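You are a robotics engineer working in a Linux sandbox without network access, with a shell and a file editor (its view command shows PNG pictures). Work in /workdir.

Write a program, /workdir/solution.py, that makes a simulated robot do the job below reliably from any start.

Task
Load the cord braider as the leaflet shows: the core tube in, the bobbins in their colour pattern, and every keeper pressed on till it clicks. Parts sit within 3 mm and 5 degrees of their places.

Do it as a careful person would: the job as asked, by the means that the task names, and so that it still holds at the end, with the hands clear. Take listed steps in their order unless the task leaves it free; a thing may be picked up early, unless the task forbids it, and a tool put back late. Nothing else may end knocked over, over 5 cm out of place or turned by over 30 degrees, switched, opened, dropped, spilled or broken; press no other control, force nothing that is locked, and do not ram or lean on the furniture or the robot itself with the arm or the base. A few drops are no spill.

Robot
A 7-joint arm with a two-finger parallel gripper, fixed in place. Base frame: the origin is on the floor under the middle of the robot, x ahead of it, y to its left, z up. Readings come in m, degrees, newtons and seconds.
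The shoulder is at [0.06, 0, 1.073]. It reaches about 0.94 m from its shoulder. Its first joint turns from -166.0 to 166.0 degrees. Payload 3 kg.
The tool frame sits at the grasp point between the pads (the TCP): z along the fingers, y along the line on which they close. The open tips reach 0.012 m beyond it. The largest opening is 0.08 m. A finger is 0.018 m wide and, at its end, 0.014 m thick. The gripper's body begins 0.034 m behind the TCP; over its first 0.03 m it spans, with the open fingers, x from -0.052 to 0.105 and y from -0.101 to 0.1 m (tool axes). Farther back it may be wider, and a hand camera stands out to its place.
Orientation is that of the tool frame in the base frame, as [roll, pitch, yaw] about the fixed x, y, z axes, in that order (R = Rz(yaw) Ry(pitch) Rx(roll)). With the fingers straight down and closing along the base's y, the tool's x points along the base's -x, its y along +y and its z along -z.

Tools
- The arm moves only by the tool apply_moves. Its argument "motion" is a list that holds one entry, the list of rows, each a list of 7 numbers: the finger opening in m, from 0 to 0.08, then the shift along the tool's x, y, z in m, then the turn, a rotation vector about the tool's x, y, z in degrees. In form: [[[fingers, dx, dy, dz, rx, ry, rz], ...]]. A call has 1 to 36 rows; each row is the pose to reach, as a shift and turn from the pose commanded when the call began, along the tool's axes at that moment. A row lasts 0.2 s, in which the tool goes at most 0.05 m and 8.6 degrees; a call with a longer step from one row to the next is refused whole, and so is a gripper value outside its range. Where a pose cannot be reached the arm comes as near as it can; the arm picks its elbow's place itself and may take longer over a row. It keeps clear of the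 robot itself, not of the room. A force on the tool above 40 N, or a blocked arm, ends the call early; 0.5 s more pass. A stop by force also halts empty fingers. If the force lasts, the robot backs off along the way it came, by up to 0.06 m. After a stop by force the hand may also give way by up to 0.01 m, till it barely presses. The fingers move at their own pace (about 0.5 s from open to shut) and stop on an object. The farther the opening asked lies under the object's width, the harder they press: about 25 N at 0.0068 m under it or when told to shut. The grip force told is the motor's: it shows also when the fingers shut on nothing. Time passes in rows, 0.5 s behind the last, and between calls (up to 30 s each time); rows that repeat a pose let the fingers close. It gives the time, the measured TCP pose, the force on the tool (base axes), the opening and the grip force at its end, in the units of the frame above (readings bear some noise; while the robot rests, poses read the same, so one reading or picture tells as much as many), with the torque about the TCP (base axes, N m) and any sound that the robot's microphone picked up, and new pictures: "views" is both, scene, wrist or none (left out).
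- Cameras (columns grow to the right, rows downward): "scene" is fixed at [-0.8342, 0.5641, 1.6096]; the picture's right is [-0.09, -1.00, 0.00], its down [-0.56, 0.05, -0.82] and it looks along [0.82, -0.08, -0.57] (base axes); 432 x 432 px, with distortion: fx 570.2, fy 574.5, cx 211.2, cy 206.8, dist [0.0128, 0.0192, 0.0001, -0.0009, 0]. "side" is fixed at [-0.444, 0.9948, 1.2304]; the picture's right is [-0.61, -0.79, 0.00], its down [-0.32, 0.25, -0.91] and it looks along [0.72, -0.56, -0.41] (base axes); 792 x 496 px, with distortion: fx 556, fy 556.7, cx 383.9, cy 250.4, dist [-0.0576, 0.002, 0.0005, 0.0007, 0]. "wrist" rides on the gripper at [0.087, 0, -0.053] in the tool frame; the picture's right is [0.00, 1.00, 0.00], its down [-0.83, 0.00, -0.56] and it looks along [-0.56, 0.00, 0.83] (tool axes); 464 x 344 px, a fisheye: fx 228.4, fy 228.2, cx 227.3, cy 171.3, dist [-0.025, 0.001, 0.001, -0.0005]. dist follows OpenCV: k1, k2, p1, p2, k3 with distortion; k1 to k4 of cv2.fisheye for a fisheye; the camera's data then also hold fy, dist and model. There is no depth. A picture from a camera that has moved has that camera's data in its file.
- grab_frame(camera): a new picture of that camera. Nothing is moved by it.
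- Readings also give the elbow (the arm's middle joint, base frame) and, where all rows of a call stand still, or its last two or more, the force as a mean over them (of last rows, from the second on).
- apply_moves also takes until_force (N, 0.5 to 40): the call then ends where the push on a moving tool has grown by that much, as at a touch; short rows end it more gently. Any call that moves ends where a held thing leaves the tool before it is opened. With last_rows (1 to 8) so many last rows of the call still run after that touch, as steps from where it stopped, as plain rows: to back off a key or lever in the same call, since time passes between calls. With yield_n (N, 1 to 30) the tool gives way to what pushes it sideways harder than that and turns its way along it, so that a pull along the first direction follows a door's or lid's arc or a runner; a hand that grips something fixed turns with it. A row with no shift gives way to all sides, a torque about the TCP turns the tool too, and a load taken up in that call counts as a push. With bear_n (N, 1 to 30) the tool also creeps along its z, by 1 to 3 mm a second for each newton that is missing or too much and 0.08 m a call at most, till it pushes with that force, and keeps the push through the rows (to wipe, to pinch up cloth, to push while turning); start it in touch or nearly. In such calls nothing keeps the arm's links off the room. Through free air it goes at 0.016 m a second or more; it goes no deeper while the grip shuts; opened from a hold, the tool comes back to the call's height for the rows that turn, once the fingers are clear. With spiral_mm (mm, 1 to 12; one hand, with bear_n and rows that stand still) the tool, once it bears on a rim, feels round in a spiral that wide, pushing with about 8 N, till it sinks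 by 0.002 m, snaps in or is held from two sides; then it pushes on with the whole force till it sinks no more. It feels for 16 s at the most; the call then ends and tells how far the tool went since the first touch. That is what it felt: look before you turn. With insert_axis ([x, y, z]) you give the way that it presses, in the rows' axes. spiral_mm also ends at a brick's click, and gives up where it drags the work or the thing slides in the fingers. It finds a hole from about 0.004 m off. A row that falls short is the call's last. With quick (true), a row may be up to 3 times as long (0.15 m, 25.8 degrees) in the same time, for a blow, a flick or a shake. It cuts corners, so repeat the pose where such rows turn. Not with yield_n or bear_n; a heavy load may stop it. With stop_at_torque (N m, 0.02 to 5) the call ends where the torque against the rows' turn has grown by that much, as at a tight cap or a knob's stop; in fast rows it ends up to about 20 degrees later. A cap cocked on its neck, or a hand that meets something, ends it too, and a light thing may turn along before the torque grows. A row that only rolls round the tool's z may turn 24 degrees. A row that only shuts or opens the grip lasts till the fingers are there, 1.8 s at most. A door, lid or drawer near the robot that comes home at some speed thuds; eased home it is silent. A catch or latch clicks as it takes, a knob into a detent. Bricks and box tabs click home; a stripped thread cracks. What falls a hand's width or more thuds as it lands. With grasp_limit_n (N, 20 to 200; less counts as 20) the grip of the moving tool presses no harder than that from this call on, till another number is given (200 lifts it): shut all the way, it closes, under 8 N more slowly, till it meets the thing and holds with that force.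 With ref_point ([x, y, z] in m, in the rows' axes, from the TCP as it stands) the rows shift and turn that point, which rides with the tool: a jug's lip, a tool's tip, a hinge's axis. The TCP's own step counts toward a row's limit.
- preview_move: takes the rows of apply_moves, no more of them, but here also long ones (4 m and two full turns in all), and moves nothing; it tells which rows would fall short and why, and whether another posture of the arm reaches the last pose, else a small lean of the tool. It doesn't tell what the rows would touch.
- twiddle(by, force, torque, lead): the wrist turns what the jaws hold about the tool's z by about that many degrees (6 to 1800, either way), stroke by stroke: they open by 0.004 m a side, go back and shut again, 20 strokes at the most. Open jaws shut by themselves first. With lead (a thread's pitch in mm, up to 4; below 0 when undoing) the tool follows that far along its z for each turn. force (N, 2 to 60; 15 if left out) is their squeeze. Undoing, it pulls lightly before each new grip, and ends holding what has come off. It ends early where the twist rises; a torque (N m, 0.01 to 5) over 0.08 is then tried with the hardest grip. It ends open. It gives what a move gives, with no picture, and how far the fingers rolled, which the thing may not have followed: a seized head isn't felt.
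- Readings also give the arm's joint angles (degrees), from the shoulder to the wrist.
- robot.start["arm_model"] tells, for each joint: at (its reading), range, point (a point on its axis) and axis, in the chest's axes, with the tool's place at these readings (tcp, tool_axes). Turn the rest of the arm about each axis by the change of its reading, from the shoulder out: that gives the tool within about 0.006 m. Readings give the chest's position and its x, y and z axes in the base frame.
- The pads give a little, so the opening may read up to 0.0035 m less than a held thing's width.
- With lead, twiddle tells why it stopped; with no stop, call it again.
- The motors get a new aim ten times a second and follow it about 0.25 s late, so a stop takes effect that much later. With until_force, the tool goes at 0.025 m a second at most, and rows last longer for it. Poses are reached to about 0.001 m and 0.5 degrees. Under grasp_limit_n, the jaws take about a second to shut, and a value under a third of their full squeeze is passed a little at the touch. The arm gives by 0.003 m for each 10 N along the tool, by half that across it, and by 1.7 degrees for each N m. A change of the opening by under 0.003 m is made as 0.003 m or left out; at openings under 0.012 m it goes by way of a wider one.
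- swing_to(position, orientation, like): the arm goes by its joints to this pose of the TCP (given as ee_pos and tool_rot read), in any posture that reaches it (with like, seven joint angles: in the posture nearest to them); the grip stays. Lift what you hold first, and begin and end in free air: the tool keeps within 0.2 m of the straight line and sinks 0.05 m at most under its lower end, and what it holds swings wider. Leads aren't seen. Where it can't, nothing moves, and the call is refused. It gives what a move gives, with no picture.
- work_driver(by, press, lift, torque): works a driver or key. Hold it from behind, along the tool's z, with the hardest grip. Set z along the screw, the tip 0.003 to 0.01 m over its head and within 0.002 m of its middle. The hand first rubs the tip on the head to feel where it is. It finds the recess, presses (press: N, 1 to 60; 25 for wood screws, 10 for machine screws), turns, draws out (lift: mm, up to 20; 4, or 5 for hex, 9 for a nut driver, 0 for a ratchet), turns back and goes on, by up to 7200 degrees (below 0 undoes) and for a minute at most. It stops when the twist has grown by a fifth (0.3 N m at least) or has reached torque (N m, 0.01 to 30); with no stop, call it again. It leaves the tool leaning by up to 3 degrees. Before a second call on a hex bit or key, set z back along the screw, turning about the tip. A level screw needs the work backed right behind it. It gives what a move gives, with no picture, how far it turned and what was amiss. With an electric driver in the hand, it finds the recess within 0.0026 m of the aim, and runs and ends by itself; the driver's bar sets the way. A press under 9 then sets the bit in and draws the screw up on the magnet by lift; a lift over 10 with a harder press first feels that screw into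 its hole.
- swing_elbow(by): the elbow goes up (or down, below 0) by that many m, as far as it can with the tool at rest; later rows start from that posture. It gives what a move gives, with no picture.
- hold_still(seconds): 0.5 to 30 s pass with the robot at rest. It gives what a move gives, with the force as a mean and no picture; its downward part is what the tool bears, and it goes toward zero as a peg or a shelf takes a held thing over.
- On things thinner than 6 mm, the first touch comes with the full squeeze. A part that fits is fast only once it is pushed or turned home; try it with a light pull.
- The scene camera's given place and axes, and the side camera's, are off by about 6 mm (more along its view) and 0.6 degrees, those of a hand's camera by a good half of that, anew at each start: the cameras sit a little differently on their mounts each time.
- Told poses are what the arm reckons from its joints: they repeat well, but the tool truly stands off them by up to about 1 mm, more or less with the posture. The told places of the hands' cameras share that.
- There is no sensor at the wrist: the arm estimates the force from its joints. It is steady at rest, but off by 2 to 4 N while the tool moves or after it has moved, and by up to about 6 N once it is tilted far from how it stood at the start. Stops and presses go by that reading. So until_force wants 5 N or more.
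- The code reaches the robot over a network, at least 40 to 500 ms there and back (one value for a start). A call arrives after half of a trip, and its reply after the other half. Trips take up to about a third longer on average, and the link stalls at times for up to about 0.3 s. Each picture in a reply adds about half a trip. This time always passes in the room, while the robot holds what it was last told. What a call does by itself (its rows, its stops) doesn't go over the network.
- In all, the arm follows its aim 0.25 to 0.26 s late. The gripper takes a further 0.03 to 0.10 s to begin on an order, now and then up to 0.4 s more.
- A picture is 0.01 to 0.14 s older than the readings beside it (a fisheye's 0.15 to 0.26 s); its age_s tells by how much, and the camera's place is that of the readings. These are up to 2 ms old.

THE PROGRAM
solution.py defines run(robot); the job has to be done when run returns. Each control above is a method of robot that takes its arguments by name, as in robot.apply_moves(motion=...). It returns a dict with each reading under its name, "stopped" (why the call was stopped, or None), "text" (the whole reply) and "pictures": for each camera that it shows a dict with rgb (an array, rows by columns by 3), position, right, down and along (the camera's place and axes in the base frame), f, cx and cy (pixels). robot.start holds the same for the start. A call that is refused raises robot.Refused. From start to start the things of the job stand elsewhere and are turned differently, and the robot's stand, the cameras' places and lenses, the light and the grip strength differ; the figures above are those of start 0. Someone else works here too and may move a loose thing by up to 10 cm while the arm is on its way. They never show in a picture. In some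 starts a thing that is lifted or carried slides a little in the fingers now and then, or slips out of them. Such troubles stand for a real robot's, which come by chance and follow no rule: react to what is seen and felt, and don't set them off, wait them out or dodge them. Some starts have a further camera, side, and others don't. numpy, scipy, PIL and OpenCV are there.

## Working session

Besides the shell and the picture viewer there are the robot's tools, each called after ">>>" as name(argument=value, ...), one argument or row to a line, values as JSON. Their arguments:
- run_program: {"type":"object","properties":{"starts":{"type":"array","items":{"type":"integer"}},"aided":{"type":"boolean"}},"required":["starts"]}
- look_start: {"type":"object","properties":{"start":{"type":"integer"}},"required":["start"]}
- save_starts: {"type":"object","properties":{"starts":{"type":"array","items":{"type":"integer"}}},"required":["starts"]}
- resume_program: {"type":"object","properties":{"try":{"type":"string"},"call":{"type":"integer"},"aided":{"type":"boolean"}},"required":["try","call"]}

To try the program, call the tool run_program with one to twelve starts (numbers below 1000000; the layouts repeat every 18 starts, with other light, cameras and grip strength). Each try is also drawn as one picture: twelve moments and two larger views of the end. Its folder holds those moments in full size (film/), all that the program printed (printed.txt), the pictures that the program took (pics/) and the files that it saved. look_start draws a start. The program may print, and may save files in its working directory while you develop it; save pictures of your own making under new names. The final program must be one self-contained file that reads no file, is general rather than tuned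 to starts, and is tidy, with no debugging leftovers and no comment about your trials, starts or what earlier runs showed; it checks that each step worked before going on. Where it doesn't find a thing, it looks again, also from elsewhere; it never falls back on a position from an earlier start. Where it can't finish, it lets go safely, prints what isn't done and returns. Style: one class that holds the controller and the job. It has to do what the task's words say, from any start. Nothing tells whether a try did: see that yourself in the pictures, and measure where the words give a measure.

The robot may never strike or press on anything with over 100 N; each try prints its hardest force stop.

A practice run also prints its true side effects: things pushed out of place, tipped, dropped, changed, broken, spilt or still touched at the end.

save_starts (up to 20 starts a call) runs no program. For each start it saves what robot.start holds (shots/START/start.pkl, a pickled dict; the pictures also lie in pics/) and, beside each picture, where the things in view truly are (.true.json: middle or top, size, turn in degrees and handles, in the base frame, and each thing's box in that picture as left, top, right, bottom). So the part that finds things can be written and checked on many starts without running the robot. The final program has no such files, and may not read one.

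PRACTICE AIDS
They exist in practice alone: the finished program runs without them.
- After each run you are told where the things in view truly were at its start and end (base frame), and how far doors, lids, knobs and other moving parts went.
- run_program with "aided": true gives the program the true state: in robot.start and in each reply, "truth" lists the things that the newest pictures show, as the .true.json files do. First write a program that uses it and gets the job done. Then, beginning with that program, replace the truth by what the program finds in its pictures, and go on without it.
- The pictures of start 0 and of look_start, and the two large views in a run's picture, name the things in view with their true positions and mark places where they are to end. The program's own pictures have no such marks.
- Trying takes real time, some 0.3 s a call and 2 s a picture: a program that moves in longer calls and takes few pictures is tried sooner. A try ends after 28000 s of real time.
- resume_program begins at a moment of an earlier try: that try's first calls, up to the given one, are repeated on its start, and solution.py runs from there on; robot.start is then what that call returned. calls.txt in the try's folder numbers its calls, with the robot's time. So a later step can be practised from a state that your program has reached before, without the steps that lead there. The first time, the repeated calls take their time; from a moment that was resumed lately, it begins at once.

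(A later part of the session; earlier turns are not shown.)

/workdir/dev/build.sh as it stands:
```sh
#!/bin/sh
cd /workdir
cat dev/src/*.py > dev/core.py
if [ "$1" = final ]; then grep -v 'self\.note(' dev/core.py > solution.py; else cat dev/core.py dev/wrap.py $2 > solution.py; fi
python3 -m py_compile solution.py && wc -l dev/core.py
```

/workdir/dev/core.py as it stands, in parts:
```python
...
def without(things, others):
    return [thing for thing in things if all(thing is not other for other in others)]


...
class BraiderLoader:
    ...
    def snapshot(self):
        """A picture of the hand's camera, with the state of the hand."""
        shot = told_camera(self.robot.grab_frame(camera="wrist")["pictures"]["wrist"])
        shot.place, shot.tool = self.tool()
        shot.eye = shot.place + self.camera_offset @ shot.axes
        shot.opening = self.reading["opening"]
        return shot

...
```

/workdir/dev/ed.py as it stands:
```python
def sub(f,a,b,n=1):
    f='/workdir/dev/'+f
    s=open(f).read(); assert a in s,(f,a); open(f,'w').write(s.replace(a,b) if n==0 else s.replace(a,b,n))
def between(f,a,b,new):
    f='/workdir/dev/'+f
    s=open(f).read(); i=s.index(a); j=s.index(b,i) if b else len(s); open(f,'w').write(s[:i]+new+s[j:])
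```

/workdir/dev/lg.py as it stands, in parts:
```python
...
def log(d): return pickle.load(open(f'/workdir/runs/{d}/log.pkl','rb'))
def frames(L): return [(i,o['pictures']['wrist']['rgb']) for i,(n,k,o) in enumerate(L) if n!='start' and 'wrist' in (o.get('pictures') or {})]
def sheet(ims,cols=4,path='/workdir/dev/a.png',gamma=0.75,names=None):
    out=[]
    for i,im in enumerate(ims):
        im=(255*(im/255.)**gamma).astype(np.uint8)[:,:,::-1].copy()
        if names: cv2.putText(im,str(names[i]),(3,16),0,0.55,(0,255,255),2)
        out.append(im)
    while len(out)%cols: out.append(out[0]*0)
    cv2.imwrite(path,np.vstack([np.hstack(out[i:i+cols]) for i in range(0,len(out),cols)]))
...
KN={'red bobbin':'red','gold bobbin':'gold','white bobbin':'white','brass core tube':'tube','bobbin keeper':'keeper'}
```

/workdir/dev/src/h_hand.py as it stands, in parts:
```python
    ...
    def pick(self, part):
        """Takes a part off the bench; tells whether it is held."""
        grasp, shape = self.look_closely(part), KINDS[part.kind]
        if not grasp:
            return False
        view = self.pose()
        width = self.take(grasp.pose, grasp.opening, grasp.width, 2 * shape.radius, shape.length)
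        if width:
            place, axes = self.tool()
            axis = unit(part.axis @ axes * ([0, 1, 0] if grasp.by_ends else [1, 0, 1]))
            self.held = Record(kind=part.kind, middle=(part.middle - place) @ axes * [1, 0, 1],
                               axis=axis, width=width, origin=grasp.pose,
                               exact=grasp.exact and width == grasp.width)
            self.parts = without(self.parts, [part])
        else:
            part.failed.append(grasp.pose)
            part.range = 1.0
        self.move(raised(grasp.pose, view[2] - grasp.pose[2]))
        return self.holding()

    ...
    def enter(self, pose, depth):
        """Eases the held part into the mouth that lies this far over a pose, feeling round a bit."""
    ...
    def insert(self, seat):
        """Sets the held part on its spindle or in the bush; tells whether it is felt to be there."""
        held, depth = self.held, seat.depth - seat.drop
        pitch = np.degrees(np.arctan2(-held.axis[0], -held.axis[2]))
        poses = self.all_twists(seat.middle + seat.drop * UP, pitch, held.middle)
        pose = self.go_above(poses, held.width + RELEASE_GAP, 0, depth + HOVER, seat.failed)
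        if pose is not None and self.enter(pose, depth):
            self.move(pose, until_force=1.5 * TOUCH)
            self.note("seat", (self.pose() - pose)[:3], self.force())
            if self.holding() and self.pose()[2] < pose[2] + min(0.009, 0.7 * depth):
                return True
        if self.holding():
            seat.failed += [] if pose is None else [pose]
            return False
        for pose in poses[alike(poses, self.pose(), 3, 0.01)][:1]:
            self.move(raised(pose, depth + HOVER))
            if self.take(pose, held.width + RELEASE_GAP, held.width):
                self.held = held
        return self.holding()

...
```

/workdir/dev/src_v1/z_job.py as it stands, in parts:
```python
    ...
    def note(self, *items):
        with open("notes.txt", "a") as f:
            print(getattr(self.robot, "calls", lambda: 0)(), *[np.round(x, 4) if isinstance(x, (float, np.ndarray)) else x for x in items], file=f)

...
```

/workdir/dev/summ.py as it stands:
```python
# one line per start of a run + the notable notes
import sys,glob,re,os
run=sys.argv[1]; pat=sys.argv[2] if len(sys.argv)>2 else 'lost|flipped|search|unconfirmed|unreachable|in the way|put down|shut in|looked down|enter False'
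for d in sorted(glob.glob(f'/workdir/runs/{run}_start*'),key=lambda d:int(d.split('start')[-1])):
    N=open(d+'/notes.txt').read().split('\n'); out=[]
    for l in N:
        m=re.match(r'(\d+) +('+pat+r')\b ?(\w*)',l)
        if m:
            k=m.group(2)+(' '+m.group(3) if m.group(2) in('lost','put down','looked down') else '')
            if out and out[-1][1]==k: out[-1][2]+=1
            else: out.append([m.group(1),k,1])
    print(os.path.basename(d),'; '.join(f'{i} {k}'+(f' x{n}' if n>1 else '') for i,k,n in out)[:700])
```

>>> run_program(
  starts=[35,36,37,38,39,40,41,42,43,44,45,46],
  aided=true,
)

```text
start 35: the program ran to its end; ended at 667 s after 425 calls; force stops 0; side effects: none; picture: runs/018_start35/film.png
truly, at the start (base frame, m): red bobbin middle [0.631, 0.591, 0.766], turned -24.0 degrees; gold bobbin middle [0.365, 0.623, 0.766], turned -18.0 degrees; red bobbin middle [0.521, 0.477, 0.766], turned 164.0 degrees; white bobbin middle [0.687, 0.366, 0.766], turned -167.0 degrees; red bobbin middle [0.506, 0.408, 0.766], turned -4.0 degrees; red bobbin middle [0.526, 0.654, 0.766], turned -47.0 degrees; gold bobbin middle [0.585, 0.388, 0.766], turned 129.0 degrees; red bobbin middle [0.401, 0.384, 0.766], turned 130.0 degrees; brass core tube middle [0.587, -0.115, 0.775], turned -90.0 degrees; bobbin keeper middle [0.493, -0.056, 0.748], turned 107.0 degrees; bobbin keeper middle [0.763, -0.034, 0.748], turned 84.0 degrees; bobbin keeper middle [0.675, 0.137, 0.748], turned -61.0 degrees; bobbin keeper middle [0.504, -0.119, 0.748], turned 94.0 degrees; bobbin keeper middle [0.392, 0.077, 0.748], turned -127.0 degrees; bobbin keeper middle [0.424, 0.026, 0.748], turned -83.0 degrees; bobbin keeper middle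 [0.548, -0.034, 0.748], turned 100.0 degrees
truly, at the end (base frame, m): red bobbin middle [0.498, 0.113, 0.822], turned -41.0 degrees; gold bobbin middle [0.452, 0.176, 0.822], turned -56.0 degrees; red bobbin middle [0.452, 0.264, 0.822], turned 151.0 degrees; white bobbin middle [0.541, 0.176, 0.822], turned -178.0 degrees; red bobbin middle [0.604, 0.22, 0.822], turned -30.0 degrees; red bobbin middle [0.39, 0.221, 0.822], turned -64.0 degrees; gold bobbin middle [0.498, 0.327, 0.822], turned 124.0 degrees; red bobbin middle [0.542, 0.264, 0.822], turned 110.0 degrees; brass core tube middle [0.497, 0.22, 0.793], turned -17.0 degrees; bobbin keeper middle [0.452, 0.175, 0.858], turned 139.0 degrees; bobbin keeper middle [0.542, 0.175, 0.858], turned 107.0 degrees; bobbin keeper middle [0.542, 0.265, 0.858], turned -44.0 degrees; bobbin keeper middle [0.497, 0.113, 0.858], turned 118.0 degrees; bobbin keeper middle [0.604, 0.22, 0.858], turned -119.0 degrees; bobbin keeper middle [0.452, 0.265, 0.858], turned -51.0 degrees; bobbin keeper middle [0.39, 0.22, 0.858], turned 137.0 degrees
The braider is loaded.
cpu 24.0 calls 426

start 36: the program ran to its end; ended at 759 s after 467 calls; force stops 0; side effects: none; picture: runs/018_start36/film.png
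truly, at the start (base frame, m): red bobbin middle [0.028, 0.603, 0.766], turned 7.0 degrees; gold bobbin middle [-0.022, 0.679, 0.766], turned -35.0 degrees; red bobbin middle [0.138, 0.558, 0.766], turned 116.0 degrees; white bobbin middle [0.27, 0.773, 0.766], turned 148.0 degrees; red bobbin middle [0.3, 0.84, 0.766], turned -144.0 degrees; red bobbin middle [0.142, 0.406, 0.766], turned -125.0 degrees; gold bobbin middle [0.065, 0.837, 0.766], turned -92.0 degrees; red bobbin middle [0.08, 0.745, 0.766], turned -165.0 degrees; brass core tube middle [0.602, 0.298, 0.775], turned -45.0 degrees; bobbin keeper middle [0.505, 0.497, 0.748], turned -147.0 degrees; bobbin keeper middle [0.508, 0.188, 0.748], turned -46.0 degrees; bobbin keeper middle [0.692, 0.301, 0.748], turned 161.0 degrees; bobbin keeper middle [0.608, 0.183, 0.748], turned -7.0 degrees; bobbin keeper middle [0.656, 0.211, 0.748], turned 30.0 degrees; bobbin keeper middle [0.41, 0.276, 0.748], turned 50.0 degrees; bobbin keeper middle [0.459, 0.363, 0.748], turned -97.0 degrees
truly, at the end (base frame, m): red bobbin middle [0.302, 0.534, 0.822], turned -22.0 degrees; gold bobbin middle [0.226, 0.548, 0.822], turned -58.0 degrees; red bobbin middle [0.226, 0.396, 0.822], turned -110.0 degrees; white bobbin middle [0.364, 0.471, 0.822], turned 130.0 degrees; red bobbin middle [0.378, 0.396, 0.822], turned -77.0 degrees; red bobbin middle [0.378, 0.547, 0.822], turned -138.0 degrees; gold bobbin middle [0.302, 0.409, 0.822], turned -152.0 degrees; red bobbin middle [0.24, 0.472, 0.822], turned 176.0 degrees; brass core tube middle [0.301, 0.472, 0.793], turned -2.0 degrees; bobbin keeper middle [0.226, 0.547, 0.858], turned -122.0 degrees; bobbin keeper middle [0.226, 0.396, 0.858], turned -1.0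 degrees; bobbin keeper middle [0.378, 0.396, 0.858], turned -170.0 degrees; bobbin keeper middle [0.302, 0.409, 0.858], turned 32.0 degrees; bobbin keeper middle [0.365, 0.472, 0.858], turned 71.0 degrees; bobbin keeper middle [0.239, 0.472, 0.858], turned 82.0 degrees; bobbin keeper middle [0.302, 0.535, 0.858], turned -72.0 degrees
The braider is loaded.
cpu 26.1 calls 468

start 37: the program ran to its end; ended at 695 s after 428 calls; force stops 0; side effects: none; picture: runs/018_start37/film.png
truly, at the start (base frame, m): red bobbin middle [0.155, 0.682, 0.766], turned -30.0 degrees; gold bobbin middle [0.107, 0.599, 0.766], turned -12.0 degrees; red bobbin middle [-0.011, 0.775, 0.766], turned -25.0 degrees; white bobbin middle [0.051, 0.712, 0.766], turned -33.0 degrees; red bobbin middle [0.361, 0.74, 0.766], turned 154.0 degrees; red bobbin middle [0.198, 0.757, 0.766], turned -173.0 degrees; gold bobbin middle [0.252, 0.827, 0.766], turned -57.0 degrees; red bobbin middle [-0.094, 0.76, 0.766], turned -103.0 degrees; brass core tube middle [0.602, 0.369, 0.775], turned -45.0 degrees; bobbin keeper middle [0.531, 0.476, 0.748], turned -136.0 degrees; bobbin keeper middle [0.469, 0.565, 0.748], turned 19.0 degrees; bobbin keeper middle [0.389, 0.317, 0.748], turned 146.0 degrees; bobbin keeper middle [0.543, 0.3, 0.748], turned 138.0 degrees; bobbin keeper middle [0.626, 0.537, 0.748], turned -177.0 degrees; bobbin keeper middle [0.328, 0.296, 0.748], turned 170.0 degrees; bobbin keeper middle [0.625, 0.469, 0.748], turned 78.0 degrees
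truly, at the end (base frame, m): red bobbin middle [0.377, 0.618, 0.822], turned -48.0 degrees; gold bobbin middle [0.226, 0.618, 0.822], turned -21.0 degrees; red bobbin middle [0.239, 0.543, 0.822], turned -48.0 degrees; white bobbin middle [0.364, 0.542, 0.822], turned -62.0 degrees; red bobbin middle [0.377, 0.467, 0.822], turned 147.0 degrees; red bobbin middle [0.302, 0.605, 0.822], turned -174.0 degrees; gold bobbin middle [0.301, 0.479, 0.822], turned -25.0 degrees; red bobbin middle [0.226, 0.466, 0.822], turned -118.0 degrees; brass core tube middle [0.302, 0.543, 0.793], turned 27.0 degrees; bobbin keeper middle [0.378, 0.618, 0.858], turned -119.0 degrees; bobbin keeper middle [0.302, 0.605, 0.858], turned 28.0 degrees; bobbin keeper middle [0.226, 0.618, 0.858], turned 177.0 degrees; bobbin keeper middle [0.365, 0.542, 0.858], turned 169.0 degrees; bobbin keeper middle [0.302, 0.479, 0.858], turned -158.0 degrees; bobbin keeper middle [0.239, 0.542, 0.858], turned -166.0 degrees; bobbin keeper middle [0.378, 0.467, 0.858], turned 95.0 degrees
The braider is loaded.
cpu 24.1 calls 429

start 38: the program ran to its end; ended at 677 s after 439 calls; force stops 0; side effects: none; picture: runs/018_start38/film.png
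truly, at the start (base frame, m): red bobbin middle [0.329, 0.7, 0.766], turned 105.0 degrees; gold bobbin middle [0.162, 0.788, 0.766], turned -120.0 degrees; red bobbin middle [0.036, 0.815, 0.766], turned -136.0 degrees; white bobbin middle [0.083, 0.48, 0.766], turned 98.0 degrees; red bobbin middle [0.022, 0.544, 0.766], turned 28.0 degrees; red bobbin middle [0.11, 0.609, 0.766], turned -35.0 degrees; gold bobbin middle [0.244, 0.746, 0.766], turned -147.0 degrees; red bobbin middle [-0.059, 0.799, 0.766], turned -16.0 degrees; brass core tube middle [0.567, 0.334, 0.775], turned -45.0 degrees; bobbin keeper middle [0.394, 0.363, 0.748], turned -64.0 degrees; bobbin keeper middle [0.704, 0.388, 0.748], turned -58.0 degrees; bobbin keeper middle [0.366, 0.182, 0.748], turned 38.0 degrees; bobbin keeper middle [0.525, 0.238, 0.748], turned -148.0 degrees; bobbin keeper middle [0.562, 0.443, 0.748], turned 95.0 degrees; bobbin keeper middle [0.532, 0.506, 0.748], turned -43.0 degrees; bobbin keeper middle [0.434, 0.193, 0.748], turned -116.0 degrees
truly, at the end (base frame, m): red bobbin middle [0.266, 0.57, 0.822], turned 91.0 degrees; gold bobbin middle [0.266, 0.445, 0.822], turned -137.0 degrees; red bobbin middle [0.343, 0.432, 0.822], turned -166.0 degrees; white bobbin middle [0.329, 0.507, 0.822], turned 78.0 degrees; red bobbin middle [0.204, 0.507, 0.822], turned 7.0 degrees; red bobbin middle [0.342, 0.583, 0.822], turned -58.0 degrees; gold bobbin middle [0.19, 0.583, 0.822], turned -145.0 degrees; red bobbin middle [0.19, 0.431, 0.822], turned -29.0 degrees; brass core tube middle [0.266, 0.507, 0.793], turned -6.0 degrees; bobbin keeper middle [0.266, 0.57, 0.858], turned -41.0 degrees; bobbin keeper middle [0.329, 0.507, 0.858], turned -27.0 degrees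; bobbin keeper middle [0.191, 0.431, 0.858], turned 81.0 degrees; bobbin keeper middle [0.342, 0.431, 0.858], turned -120.0 degrees; bobbin keeper middle [0.203, 0.507, 0.858], turned 127.0 degrees; bobbin keeper middle [0.191, 0.583, 0.858], turned -11.0 degrees; bobbin keeper middle [0.266, 0.444, 0.858], turned -78.0 degrees
The braider is loaded.
cpu 26.8 calls 440

start 39: the program ran to its end; ended at 709 s after 469 calls; force stops 0; side effects: none; picture: runs/018_start39/film.png
truly, at the start (base frame, m): red bobbin middle [0.611, 0.605, 0.766], turned -94.0 degrees; gold bobbin middle [0.832, 0.258, 0.766], turned -138.0 degrees; red bobbin middle [0.552, 0.331, 0.766], turned 137.0 degrees; white bobbin middle [0.593, 0.512, 0.766], turned 126.0 degrees; red bobbin middle [0.719, 0.406, 0.766], turned -135.0 degrees; red bobbin middle [0.675, 0.494, 0.766], turned -141.0 degrees; gold bobbin middle [0.502, 0.072, 0.766], turned -5.0 degrees; red bobbin middle [0.75, 0.307, 0.766], turned -123.0 degrees; brass core tube middle [0.737, -0.165, 0.775], turned -90.0 degrees; bobbin keeper middle [0.745, -0.113, 0.748], turned 85.0 degrees; bobbin keeper middle [0.637, -0.256, 0.748], turned 137.0 degrees; bobbin keeper middle [0.553, -0.082, 0.748], turned -93.0 degrees; bobbin keeper middle [0.844, 0.027, 0.748], turned 38.0 degrees; bobbin keeper middle [0.83, -0.039, 0.748], turned -69.0 degrees; bobbin keeper middle [0.632, -0.095, 0.748], turned 76.0 degrees; bobbin keeper middle [0.611, 0.0, 0.748], turned -23.0 degrees
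truly, at the end (base frame, m): red bobbin middle [0.647, 0.063, 0.822], turned -123.0 degrees; gold bobbin middle [0.602, 0.126, 0.822], turned 147.0 degrees; red bobbin middle [0.692, 0.215, 0.822], turned 122.0 degrees; white bobbin middle [0.691, 0.125, 0.822], turned 94.0 degrees; red bobbin middle [0.603, 0.215, 0.822], turned -145.0 degrees; red bobbin middle [0.54, 0.171, 0.822], turned -141.0 degrees; gold bobbin middle [0.646, 0.278, 0.822], turned 10.0 degrees; red bobbin middle [0.754, 0.17, 0.822], turned -137.0 degrees; brass core tube middle [0.647, 0.17, 0.793], turned -13.0 degrees; bobbin keeper middle [0.602, 0.125, 0.858], turned 101.0 degrees; bobbin keeper middle [0.647, 0.063, 0.858], turned 167.0 degrees; bobbin keeper middle [0.602, 0.215, 0.858], turned -63.0 degrees; bobbin keeper middle [0.692, 0.215, 0.858], turned 60.0 degrees; bobbin keeper middle [0.54, 0.17, 0.858], turned -47.0 degrees; bobbin keeper middle [0.647, 0.277, 0.858], turned 110.0 degrees; bobbin keeper middle [0.692, 0.125, 0.858], turned -21.0 degrees
The braider is loaded.
cpu 31.1 calls 470

start 40: the program ran to its end; ended at 802 s after 472 calls; force stops 0; side effects: none; picture: runs/018_start40/film.png
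truly, at the start (base frame, m): red bobbin middle [0.272, 0.565, 0.766], turned 92.0 degrees; gold bobbin middle [0.38, 0.632, 0.766], turned 117.0 degrees; red bobbin middle [0.248, 0.33, 0.766], turned 101.0 degrees; white bobbin middle [0.315, 0.499, 0.766], turned 33.0 degrees; red bobbin middle [0.426, 0.591, 0.766], turned 109.0 degrees; red bobbin middle [0.216, 0.43, 0.766], turned -95.0 degrees; gold bobbin middle [0.284, 0.407, 0.766], turned 76.0 degrees; red bobbin middle [0.142, 0.648, 0.766], turned 141.0 degrees; brass core tube middle [0.744, 0.157, 0.775], turned -45.0 degrees; bobbin keeper middle [0.666, 0.154, 0.748], turned -88.0 degrees; bobbin keeper middle [0.564, 0.174, 0.748], turned 39.0 degrees; bobbin keeper middle [0.837, 0.243, 0.748], turned -2.0 degrees; bobbin keeper middle [0.588, 0.451, 0.748], turned 57.0 degrees; bobbin keeper middle [0.578, 0.122, 0.748], turned 115.0 degrees; bobbin keeper middle [0.714, 0.21, 0.748], turned -44.0 degrees; bobbin keeper middle [0.321, 0.231, 0.748], turned 85.0 degrees
truly, at the end (base frame, m): red bobbin middle [0.367, 0.255, 0.822], turned 47.0 degrees; gold bobbin middle [0.443, 0.267, 0.822], turned 89.0 degrees; red bobbin middle [0.519, 0.406, 0.822], turned 82.0 degrees; white bobbin middle [0.506, 0.33, 0.822], turned 5.0 degrees; red bobbin middle [0.38, 0.33, 0.822], turned 97.0 degrees; red bobbin middle [0.443, 0.393, 0.822], turned -119.0 degrees; gold bobbin middle [0.367, 0.406, 0.822], turned 65.0 degrees; red bobbin middle [0.519, 0.254, 0.822], turned 63.0 degrees; brass core tube middle [0.444, 0.33, 0.793], turned -42.0 degrees; bobbin keeper middle [0.38, 0.33, 0.858], turned -55.0 degrees; bobbin keeper middle [0.519, 0.406, 0.858], turned 62.0 degrees; bobbin keeper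 middle [0.506, 0.33, 0.858], turned 0.0 degrees; bobbin keeper middle [0.519, 0.255, 0.858], turned 50.0 degrees; bobbin keeper middle [0.368, 0.406, 0.858], turned 153.0 degrees; bobbin keeper middle [0.368, 0.255, 0.858], turned -22.0 degrees; bobbin keeper middle [0.443, 0.267, 0.858], turned 88.0 degrees
The braider is loaded.
cpu 59.6 calls 473

start 41: the program ran to its end; ended at 758 s after 447 calls; force stops 0; side effects: none; picture: runs/018_start41/film.png
truly, at the start (base frame, m): red bobbin middle [0.334, 0.652, 0.766], turned 63.0 degrees; gold bobbin middle [0.156, 0.654, 0.766], turned -23.0 degrees; red bobbin middle [-0.011, 0.615, 0.766], turned 19.0 degrees; white bobbin middle [0.164, 0.82, 0.766], turned 3.0 degrees; red bobbin middle [0.284, 0.683, 0.766], turned -49.0 degrees; red bobbin middle [0.131, 0.559, 0.766], turned -8.0 degrees; gold bobbin middle [0.259, 0.306, 0.766], turned -77.0 degrees; red bobbin middle [-0.083, 0.726, 0.766], turned 43.0 degrees; brass core tube middle [0.602, 0.298, 0.775], turned -45.0 degrees; bobbin keeper middle [0.467, 0.389, 0.748], turned -159.0 degrees; bobbin keeper middle [0.359, 0.278, 0.748], turned -143.0 degrees; bobbin keeper middle [0.533, 0.391, 0.748], turned -103.0 degrees; bobbin keeper middle [0.518, 0.224, 0.748], turned 39.0 degrees; bobbin keeper middle [0.294, 0.263, 0.748], turned -54.0 degrees; bobbin keeper middle [0.465, 0.28, 0.748], turned 26.0 degrees; bobbin keeper middle [0.779, 0.389, 0.748], turned 45.0 degrees
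truly, at the end (base frame, m): red bobbin middle [0.378, 0.548, 0.822], turned 59.0 degrees; gold bobbin middle [0.303, 0.409, 0.822], turned -45.0 degrees; red bobbin middle [0.226, 0.396, 0.822], turned 3.0 degrees; white bobbin middle [0.364, 0.471, 0.822], turned -23.0 degrees; red bobbin middle [0.239, 0.471, 0.822], turned -53.0 degrees; red bobbin middle [0.302, 0.534, 0.822], turned -11.0 degrees; gold bobbin middle [0.226, 0.548, 0.822], turned -60.0 degrees; red bobbin middle [0.378, 0.396, 0.822], turned 4.0 degrees; brass core tube middle [0.302, 0.472, 0.793], turned -1.0 degrees; bobbin keeper middle [0.378, 0.547, 0.858], turned -144.0 degrees; bobbin keeper middle [0.226, 0.547, 0.858], turned -112.0 degrees; bobbin keeper middle [0.226, 0.396, 0.858], turned -76.0 degrees; bobbin keeper middle [0.302, 0.409, 0.858], turned 71.0 degrees; bobbin keeper middle [0.239, 0.472, 0.858], turned -34.0 degrees; bobbin keeper middle [0.378, 0.396, 0.858], turned 43.0 degrees; bobbin keeper middle [0.365, 0.472, 0.858], turned 61.0 degrees
The braider is loaded.
cpu 25.2 calls 448

start 42: the program ran to its end; ended at 781 s after 471 calls; force stops 0; side effects: none; picture: runs/018_start42/film.png
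truly, at the start (base frame, m): red bobbin middle [0.568, 0.556, 0.766], turned 148.0 degrees; gold bobbin middle [0.66, 0.449, 0.766], turned 12.0 degrees; red bobbin middle [0.699, 0.389, 0.766], turned -84.0 degrees; white bobbin middle [0.776, 0.338, 0.766], turned 63.0 degrees; red bobbin middle [0.566, 0.375, 0.766], turned -8.0 degrees; red bobbin middle [0.422, 0.21, 0.766], turned -109.0 degrees; gold bobbin middle [0.493, 0.285, 0.766], turned -49.0 degrees; red bobbin middle [0.726, 0.274, 0.766], turned -67.0 degrees; brass core tube middle [0.687, -0.215, 0.775], turned -90.0 degrees; bobbin keeper middle [0.444, -0.191, 0.748], turned -70.0 degrees; bobbin keeper middle [0.485, -0.04, 0.748], turned 139.0 degrees; bobbin keeper middle [0.719, -0.253, 0.748], turned 61.0 degrees; bobbin keeper middle [0.68, -0.159, 0.748], turned -151.0 degrees; bobbin keeper middle [0.484, 0.027, 0.748], turned -96.0 degrees; bobbin keeper middle [0.733, -0.03, 0.748], turned 118.0 degrees; bobbin keeper middle [0.662, -0.075, 0.748], turned 108.0 degrees
truly, at the end (base frame, m): red bobbin middle [0.597, 0.012, 0.822], turned 121.0 degrees; gold bobbin middle [0.597, 0.228, 0.822], turned -1.0 degrees; red bobbin middle [0.489, 0.12, 0.822], turned -74.0 degrees; white bobbin middle [0.641, 0.075, 0.822], turned 43.0 degrees; red bobbin middle [0.552, 0.164, 0.822], turned -27.0 degrees; red bobbin middle [0.705, 0.12, 0.822], turned -127.0 degrees; gold bobbin middle [0.552, 0.075, 0.822], turned -84.0 degrees; red bobbin middle [0.642, 0.164, 0.822], turned -59.0 degrees; brass core tube middle [0.597, 0.12, 0.793], turned -43.0 degrees; bobbin keeper middle [0.552, 0.075, 0.858], turned -35.0 degrees; bobbin keeper middle [0.642, 0.164, 0.858], turned 160.0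 degrees; bobbin keeper middle [0.597, 0.013, 0.858], turned 83.0 degrees; bobbin keeper middle [0.49, 0.12, 0.858], turned -121.0 degrees; bobbin keeper middle [0.642, 0.075, 0.858], turned -92.0 degrees; bobbin keeper middle [0.597, 0.227, 0.858], turned 145.0 degrees; bobbin keeper middle [0.552, 0.164, 0.858], turned 133.0 degrees
The braider is loaded.
cpu 31.6 calls 472

start 43: the program ran to its end; ended at 754 s after 427 calls; force stops 0; side effects: none; picture: runs/018_start43/film.png
truly, at the start (base frame, m): red bobbin middle [0.573, 0.039, 0.766], turned 153.0 degrees; gold bobbin middle [0.575, 0.17, 0.766], turned -44.0 degrees; red bobbin middle [0.684, -0.177, 0.766], turned 118.0 degrees; white bobbin middle [0.68, 0.039, 0.766], turned 179.0 degrees; red bobbin middle [0.686, -0.087, 0.766], turned 65.0 degrees; red bobbin middle [0.459, 0.022, 0.766], turned 35.0 degrees; gold bobbin middle [0.498, -0.055, 0.766], turned -134.0 degrees; red bobbin middle [0.351, -0.059, 0.766], turned -157.0 degrees; brass core tube middle [0.228, -0.532, 0.775], turned -135.0 degrees; bobbin keeper middle [0.405, -0.432, 0.748], turned 53.0 degrees; bobbin keeper middle [0.338, -0.426, 0.748], turned -60.0 degrees; bobbin keeper middle [0.184, -0.372, 0.748], turned -97.0 degrees; bobbin keeper middle [0.362, -0.482, 0.748], turned -108.0 degrees; bobbin keeper middle [0.056, -0.391, 0.748], turned 127.0 degrees; bobbin keeper middle [0.238, -0.455, 0.748], turned -144.0 degrees; bobbin keeper middle [0.603, -0.114, 0.748], turned 166.0 degrees
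truly, at the end (base frame, m): red bobbin middle [0.324, -0.307, 0.822], turned 125.0 degrees; gold bobbin middle [0.337, -0.232, 0.822], turned -103.0 degrees; red bobbin middle [0.401, -0.169, 0.822], turned 108.0 degrees; white bobbin middle [0.4, -0.294, 0.822], turned 134.0 degrees; red bobbin middle [0.325, -0.155, 0.822], turned 62.0 degrees; red bobbin middle [0.464, -0.232, 0.822], turned 27.0 degrees; gold bobbin middle [0.477, -0.156, 0.822], turned -148.0 degrees; red bobbin middle [0.477, -0.307, 0.822], turned -172.0 degrees; brass core tube middle [0.401, -0.231, 0.793], turned -137.0 degrees; bobbin keeper middle [0.477, -0.307, 0.858], turned 69.0 degrees; bobbin keeper middle [0.464, -0.231, 0.858], turned -35.0 degrees; bobbin keeper middle [0.338, -0.231, 0.858], turned -66.0 degrees; bobbin keeper middle [0.325, -0.156, 0.858], turned -81.0 degrees; bobbin keeper middle [0.325, -0.307, 0.858], turned 172.0 degrees; bobbin keeper middle [0.401, -0.294, 0.858], turned -119.0 degrees; bobbin keeper middle [0.401, -0.168, 0.858], turned 151.0 degrees
The braider is loaded.
cpu 26.4 calls 428

start 44: the program ran to its end; ended at 665 s after 438 calls; force stops 0; side effects: none; picture: runs/018_start44/film.png
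truly, at the start (base frame, m): red bobbin middle [0.637, 0.383, 0.766], turned 57.0 degrees; gold bobbin middle [0.504, 0.212, 0.766], turned 33.0 degrees; red bobbin middle [0.472, 0.339, 0.766], turned -179.0 degrees; white bobbin middle [0.801, 0.313, 0.766], turned 31.0 degrees; red bobbin middle [0.554, 0.309, 0.766], turned 135.0 degrees; red bobbin middle [0.784, 0.138, 0.766], turned -62.0 degrees; gold bobbin middle [0.657, 0.479, 0.766], turned -158.0 degrees; red bobbin middle [0.623, 0.262, 0.766], turned -143.0 degrees; brass core tube middle [0.687, -0.265, 0.775], turned -90.0 degrees; bobbin keeper middle [0.506, -0.064, 0.748], turned -63.0 degrees; bobbin keeper middle [0.537, -0.297, 0.748], turned 148.0 degrees; bobbin keeper middle [0.559, -0.125, 0.748], turned -67.0 degrees; bobbin keeper middle [0.595, -0.246, 0.748], turned 150.0 degrees; bobbin keeper middle [0.803, 0.014, 0.748], turned -13.0 degrees; bobbin keeper middle [0.47, -0.318, 0.748], turned 141.0 degrees; bobbin keeper middle [0.497, -0.131, 0.748], turned -135.0 degrees
truly, at the end (base frame, m): red bobbin middle [0.597, -0.037, 0.822], turned 43.0 degrees; gold bobbin middle [0.597, 0.177, 0.822], turned 26.0 degrees; red bobbin middle [0.49, 0.07, 0.822], turned 152.0 degrees; white bobbin middle [0.642, 0.025, 0.822], turned 11.0 degrees; red bobbin middle [0.553, 0.114, 0.822], turned 115.0 degrees; red bobbin middle [0.641, 0.115, 0.822], turned -58.0 degrees; gold bobbin middle [0.553, 0.026, 0.822], turned 166.0 degrees; red bobbin middle [0.704, 0.07, 0.822], turned -162.0 degrees; brass core tube middle [0.597, 0.07, 0.793], turned -95.0 degrees; bobbin keeper middle [0.704, 0.07, 0.858], turned -47.0 degrees; bobbin keeper middle [0.597, -0.037, 0.858], turned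 176.0 degrees; bobbin keeper middle [0.642, 0.114, 0.858], turned -41.0 degrees; bobbin keeper middle [0.552, 0.025, 0.858], turned 177.0 degrees; bobbin keeper middle [0.597, 0.177, 0.858], turned 5.0 degrees; bobbin keeper middle [0.642, 0.025, 0.858], turned -179.0 degrees; bobbin keeper middle [0.552, 0.114, 0.858], turned -106.0 degrees
The braider is loaded.
cpu 27.5 calls 439

start 45: the program ran to its end; ended at 746 s after 455 calls; force stops 0; side effects: none; picture: runs/018_start45/film.png
truly, at the start (base frame, m): red bobbin middle [0.234, 0.756, 0.766], turned -122.0 degrees; gold bobbin middle [0.327, 0.763, 0.766], turned 68.0 degrees; red bobbin middle [0.065, 0.702, 0.766], turned 156.0 degrees; white bobbin middle [0.203, 0.616, 0.766], turned -36.0 degrees; red bobbin middle [0.145, 0.691, 0.766], turned -161.0 degrees; red bobbin middle [0.453, 0.591, 0.766], turned -139.0 degrees; gold bobbin middle [0.238, 0.413, 0.766], turned 152.0 degrees; red bobbin middle [0.357, 0.614, 0.766], turned 126.0 degrees; brass core tube middle [0.708, 0.263, 0.775], turned -45.0 degrees; bobbin keeper middle [0.639, 0.371, 0.748], turned 76.0 degrees; bobbin keeper middle [0.31, 0.305, 0.748], turned -139.0 degrees; bobbin keeper middle [0.782, 0.131, 0.748], turned 154.0 degrees; bobbin keeper middle [0.549, 0.132, 0.748], turned -111.0 degrees; bobbin keeper middle [0.571, 0.222, 0.748], turned -83.0 degrees; bobbin keeper middle [0.546, 0.297, 0.748], turned 98.0 degrees; bobbin keeper middle [0.692, 0.091, 0.748], turned 88.0 degrees
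truly, at the end (base frame, m): red bobbin middle [0.408, 0.5, 0.822], turned -117.0 degrees; gold bobbin middle [0.408, 0.374, 0.822], turned 35.0 degrees; red bobbin middle [0.331, 0.36, 0.822], turned 120.0 degrees; white bobbin middle [0.47, 0.437, 0.822], turned -66.0 degrees; red bobbin middle [0.346, 0.437, 0.822], turned 171.0 degrees; red bobbin middle [0.484, 0.361, 0.822], turned 179.0 degrees; gold bobbin middle [0.332, 0.513, 0.822], turned 147.0 degrees; red bobbin middle [0.484, 0.512, 0.822], turned 112.0 degrees; brass core tube middle [0.408, 0.436, 0.793], turned -51.0 degrees; bobbin keeper middle [0.332, 0.512, 0.858], turned 106.0 degrees; bobbin keeper middle [0.408, 0.373, 0.858], turned -159.0 degrees; bobbin keeper middle [0.471, 0.436, 0.858], turned -169.0 degrees; bobbin keeper middle [0.332, 0.361, 0.858], turned -72.0 degrees; bobbin keeper middle [0.345, 0.436, 0.858], turned -51.0 degrees; bobbin keeper middle [0.408, 0.499, 0.858], turned 121.0 degrees; bobbin keeper middle [0.484, 0.361, 0.858], turned 120.0 degrees
The braider is loaded.
cpu 78.4 calls 456

start 46: the program ran to its end; ended at 748 s after 435 calls; force stops 0; side effects: none; picture: runs/018_start46/film.png
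truly, at the start (base frame, m): red bobbin middle [0.013, 0.713, 0.766], turned 15.0 degrees; gold bobbin middle [0.359, 0.73, 0.766], turned 23.0 degrees; red bobbin middle [0.221, 0.664, 0.766], turned -133.0 degrees; white bobbin middle [0.21, 0.814, 0.766], turned -153.0 degrees; red bobbin middle [0.122, 0.574, 0.766], turned -119.0 degrees; red bobbin middle [0.153, 0.504, 0.766], turned 102.0 degrees; gold bobbin middle [0.09, 0.783, 0.766], turned -144.0 degrees; red bobbin middle [0.204, 0.571, 0.766], turned -48.0 degrees; brass core tube middle [0.673, 0.299, 0.775], turned -45.0 degrees; bobbin keeper middle [0.467, 0.31, 0.748], turned -116.0 degrees; bobbin keeper middle [0.382, 0.306, 0.748], turned 112.0 degrees; bobbin keeper middle [0.774, 0.387, 0.748], turned -125.0 degrees; bobbin keeper middle [0.325, 0.295, 0.748], turned -93.0 degrees; bobbin keeper middle [0.577, 0.489, 0.748], turned 16.0 degrees; bobbin keeper middle [0.507, 0.328, 0.748], turned -130.0 degrees; bobbin keeper middle [0.333, 0.681, 0.748], turned 84.0 degrees
truly, at the end (base frame, m): red bobbin middle [0.449, 0.396, 0.822], turned -17.0 degrees; gold bobbin middle [0.297, 0.548, 0.822], turned 26.0 degrees; red bobbin middle [0.31, 0.472, 0.822], turned -148.0 degrees; white bobbin middle [0.435, 0.472, 0.822], turned 163.0 degrees; red bobbin middle [0.297, 0.396, 0.822], turned -119.0 degrees; red bobbin middle [0.373, 0.535, 0.822], turned 109.0 degrees; gold bobbin middle [0.372, 0.408, 0.822], turned -180.0 degrees; red bobbin middle [0.449, 0.548, 0.822], turned -45.0 degrees; brass core tube middle [0.373, 0.471, 0.793], turned -55.0 degrees; bobbin keeper middle [0.297, 0.396, 0.858], turned -94.0 degrees; bobbin keeper middle [0.448, 0.547, 0.858], turned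 123.0 degrees; bobbin keeper middle [0.435, 0.472, 0.858], turned -88.0 degrees; bobbin keeper middle [0.372, 0.535, 0.858], turned -79.0 degrees; bobbin keeper middle [0.372, 0.409, 0.858], turned 26.0 degrees; bobbin keeper middle [0.309, 0.472, 0.858], turned -104.0 degrees; bobbin keeper middle [0.448, 0.396, 0.858], turned 64.0 degrees
The braider is loaded.
cpu 27.2 calls 436
```

```bash
cd /workdir && python3 dev/summ.py 018; cd dev && python3 slips.py 018; python3 events.py $(cd ../runs; ls -d 018_*) | cut -c1-170
```

```text
018_start35 
018_start36 121 looked down red; 149 lost red; 149 search; 197 put down red
018_start37 
018_start38 103 looked down white
018_start39 69 looked down gold; 89 unconfirmed x2; 133 looked down red; 153 unreachable; 352 looked down keeper; 352 unconfirmed
018_start40 49 shut in; 61 put down keeper; 64 shut in; 71 looked down keeper; 83 put down keeper; 109 looked down gold
018_start41 72 looked down gold
018_start42 67 unconfirmed; 73 looked down gold; 73 unconfirmed; 83 lost gold; 83 search; 98 put down gold; 441 looked down keeper
018_start43 116 looked down red
018_start44 69 looked down gold; 136 unconfirmed
018_start45 46 shut in; 58 put down keeper; 84 looked down gold
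018_start46 64 unconfirmed
018_start36 148 hand [-0.06  0.18  0.15] -> ('red', [-0.02, 0.22, -0.03], 90, 'moved 0.05 r 0.61')
018_start42 82 hand [-0.05  0.18  0.16] -> ('gold', [-0.11, 0.26, -0.03], 90, 'moved 0.10 r 0.57')
018_start35
018_start36
   148 241.1 new place red [0.134 0.611 0.758] tilt 90 tcp [0.138 0.558 0.934] open 0.0
   148 241.1 stopped stopped in row 3: the held thing left the tool; the commanded pose is now the measured one [0.138 0.558 0.934]
   194 320.4 slide red [-0.2 -0.3  0.4] tilt 4 z 0.842
   197 327.5 new place red [0.124 0.691 0.766] tilt 0 tcp [0.12  0.691 0.785] open 0.0431
018_start37
018_start38
018_start39
   87 134.3 new place gold [0.851 0.332 0.766] tilt 0 tcp [0.832 0.257 0.838] open 0.0469
018_start40
   56 102.0 slide keeper [8.9 0.2 0.8] tilt 10 z 0.829
   83 172.8 new place keeper [0.083 0.511 0.748] tilt 0 tcp [0.083 0.511 0.756] open 0.0282
   97 197.1 slide tube [ 0.3 -0.4  2.2] tilt 0 z 0.831
018_start41
   352 601.3 new place keeper [0.525 0.315 0.748] tilt 0 tcp [0.465 0.28  0.763] open 0.033
018_start42
   68 107.3 new place gold [0.491 0.366 0.766] tilt 0 tcp [0.493 0.332 0.839] open 0.0471
   82 126.8 new place gold [0.488 0.376 0.757] tilt 90 tcp [0.55  0.299 0.94 ] open 0.0
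   82 heard thud
   82 126.8 stopped stopped in row 7: the held thing left the tool; the commanded pose is now the measured one [0.55  0.299 0.94 ]
   95 151.4 slide gold [-0.   0.7 -0.2] tilt 4 z 0.841
   98 158.6 new place gold [0.479 0.458 0.766] tilt 0 tcp [0.476 0.46  0.786] open 0.0433
018_start43
018_start44
   134 216.3 new place red [0.745 0.18  0.766] tilt 0 tcp [0.783 0.136 0.838] open 0.047
018_start45
018_start46
   293 514.7 slide keeper [ 32.4 -29.6  -1.2] tilt 0 z 0.749
```

```bash
cd /workdir && sed -n '3,16p' runs/018_start40/notes.txt | cut -c1-230; cd dev; python3 - <<'EOF'
from lg import *
from scipy.spatial.transform import Rotation
L=log('018_start40')
for i in range(51,64):
    n,k,o=L[i]
    if 'ee_pos' not in o: continue
    tcp=np.array(o['ee_pos']); R=Rotation.from_euler('xyz',o['tool_rot'],degrees=True).as_matrix()
    print(i,n,tcp,o['opening'],o.get('stopped'),[(((np.array(t['centre'])-tcp)@R*1e3).round(1).tolist(),t['tilt']) for t in o.get('truth') or [] if np.linalg.norm(t['centre']-tcp)<0.04])
EOF
```

```text
49 shut in? [0.321  0.2303 0.7482] (np.float64(0.010207237668258276), array([41.42909049, 25.        ])) (np.float64(0.004981281240542614), array([61.42909049, 10.        ]))
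49 grasp keeper [0.321  0.2303 0.7482] [0. 0. 1.] True [61.4291 10.    ] 0.0326 0.0073999693 0.005 False False
52 grasp keeper [0.3205 0.2302 0.7482] [0. 0. 1.] True [61.4732 10.    ] 0.0326 0.0076988842 0.0043 False True
56 took (np.float64(0.0206), 0.0206, 0.0168) 0.0198 [-0.      0.0001  0.0006]
59 above [ 0.6233 -0.01    0.7563 18.9745 10.    ] 0.0412 0
61 put down keeper [ 0.6244 -0.0101  0.7511] [0.0011 0.0022 1.    ] [ 0.0012 -0.0001  0.0029 -0.1919  0.    ] None
64 shut in? [0.5869 0.4511 0.7482] (np.float64(0.007308149185884625), array([65.57391903,  0.        ])) (np.float64(0.0036339972910657526), array([55.57391903,  0.        ]))
64 grasp keeper [0.5869 0.4511 0.7482] [0. 0. 1.] True [55.5739  0.    ] 0.0326 0.004800003 0.0036 False False
68 elbow 0.1043 0.0336 [51.4, 42.3, -12.7, 92.3, 11.6, 46.5, -21.8]
70 above [  0.5386   0.5003   0.9011 135.4681 -15.    ] 0.028663691 0
71 looked down keeper [0.5873 0.4504 0.7482] [0. 0. 1.] True 1.0 False
71 grasp keeper [0.5873 0.4504 0.7482] [0. 0. 1.] True [55.5088  0.    ] 0.0326 0.004800003 0.0036 False False
74 grasp keeper [0.5868 0.4506 0.7501] [-0.7475 -0.6642 -0.    ] True [53.6226  0.    ] 0.0369 0.0035000034 0.0116 False True
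78 took (np.float64(0.0206), 0.0206, 0.0168) 0.0201 [ 0.0008 -0.0002  0.0009]
52 apply_moves [0.3202 0.2304 0.8395] 0.0329 None []
53 apply_moves [0.321  0.2298 0.7635] 0.0329 None [([1.7, 0.6, 15.4], 0)]
54 apply_moves [0.3205 0.2303 0.7562] 0.0329 None [([0.6, -0.1, 8.2], 0)]
55 apply_moves [0.3205 0.2303 0.7563] 0.0198 None [([0.4, -0.1, 7.3], 0)]
56 apply_moves [0.3209 0.2298 0.8386] 0.0201 None [([9.3, 0.1, 8.1], 10)]
58 apply_moves [ 0.6236 -0.0087  0.8321] 0.0198 None [([9.7, -0.6, 7.5], 10)]
59 apply_moves [ 0.6228 -0.0095  0.7635] 0.0198 None [([9.7, 0.2, 7.9], 10)]
60 apply_moves [ 0.6245 -0.0101  0.7592] 0.0198 None [([9.5, -0.3, 7.7], 8)]
61 apply_moves [ 0.6245 -0.0102  0.7593] 0.0288 None [([8.6, 3.6, 9.9], 0)]
62 apply_moves [ 0.6238 -0.0108  0.8372] 0.0288 None []
```

```bash
cd /workdir/dev && cat > slides.py <<'EOF'
from lg import *
import sys,os
from scipy.spatial.transform import Rotation
def one(d):
    try: L=log(d)
    except Exception: return 0
    base=None; n_hold=0
    for i,(n,k,o) in enumerate(L):
        T=o.get('truth')
        if not T or 'ee_pos' not in o: continue
        tcp=np.array(o['ee_pos']); R=Rotation.from_euler('xyz',o['tool_rot'],degrees=True).as_matrix()
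        gripping=o['finger_force']>5 and o['opening']>0.008
        if not gripping: base=None; continue
        c=[t for t in T if t['name'] in KN and abs(o['opening']-t['size'][0])<0.004 and np.linalg.norm(t['centre']-tcp)<0.05]
        if not c: continue
        t=min(c,key=lambda t:np.linalg.norm(t['centre']-tcp)); rel=(t['centre']-tcp)@R
        if base is None: base=(rel,t['tilt'],i); n_hold+=1
        elif 0.0025<np.linalg.norm(rel-base[0])<0.03:
            print(d,i,'(+%d)'%(i-base[2]),KN[t['name']],np.round((rel-base[0])*1000,1),'tilt',base[1],'->',t['tilt'],'z',tcp[2],'open',o['opening'],'pitch %.0f'%np.degrees(np.arccos(-R[2,2]))); base=(rel,t['tilt'],base[2])
    return n_hold
tot=0
for pat in sys.argv[1:]:
    for d in sorted(glob.glob(f'/workdir/runs/{pat}_start*')): tot+=one(os.path.basename(d))
print('holds',tot)
EOF
python3 slides.py '0*'
```

```text
013_start13 577 (+3) keeper [ 0.3 -0.2  2.6] tilt 0 -> 2 z 0.8796 open 0.0198 pitch 0
013_start16 477 (+4) keeper [-0.4 -0.1  2.6] tilt 0 -> 0 z 0.8815 open 0.0198 pitch 0
014_start13 209 (+15) red [-10.6   0.3   5.5] tilt 90 -> 180 z 0.7841 open 0.0358 pitch 0
014_start22 388 (+4) keeper [0.3 0.2 2.5] tilt 0 -> 1 z 0.8872 open 0.0197 pitch 25
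018_start40 56 (+1) keeper [8.9 0.2 0.8] tilt 0 -> 10 z 0.8386 open 0.0201 pitch 10
holds 690
```

```bash
cd /workdir/dev && git -C /workdir status >/dev/null 2>&1 || echo "no git"; cp -r src src_018; python3 - <<'EOF'
from ed import *
sub('src/h_hand.py','''        if pose is not None and self.enter(pose, depth):
''','''        self.note("hover", self.snapshot() and held.kind, held.middle, held.axis)
        if pose is not None and self.enter(pose, depth):
''')
sub('src/h_hand.py','''            self.parts = without(self.parts, [part])
''','''            self.parts = without(self.parts, [part])
            self.note("gripped", self.snapshot() and part.kind, self.held.middle, self.held.axis)
''')
EOF
sh build.sh dev; python3 - <<'EOF'
from lg import *
L=log('018_start40'); F=dict(frames(L)); print([i for i in F if 60<i<90])
ims=[cv2.resize(F[i][60:260,110:360],None,fx=2.4,fy=2.4,interpolation=cv2.INTER_CUBIC) for i in F if 64<i<75]
sheet(ims,len(ims),names=[i for i in F if 64<i<75])
EOF
```

```text
no git
1475 dev/core.py
[63, 66, 70, 73, 85, 88]
```

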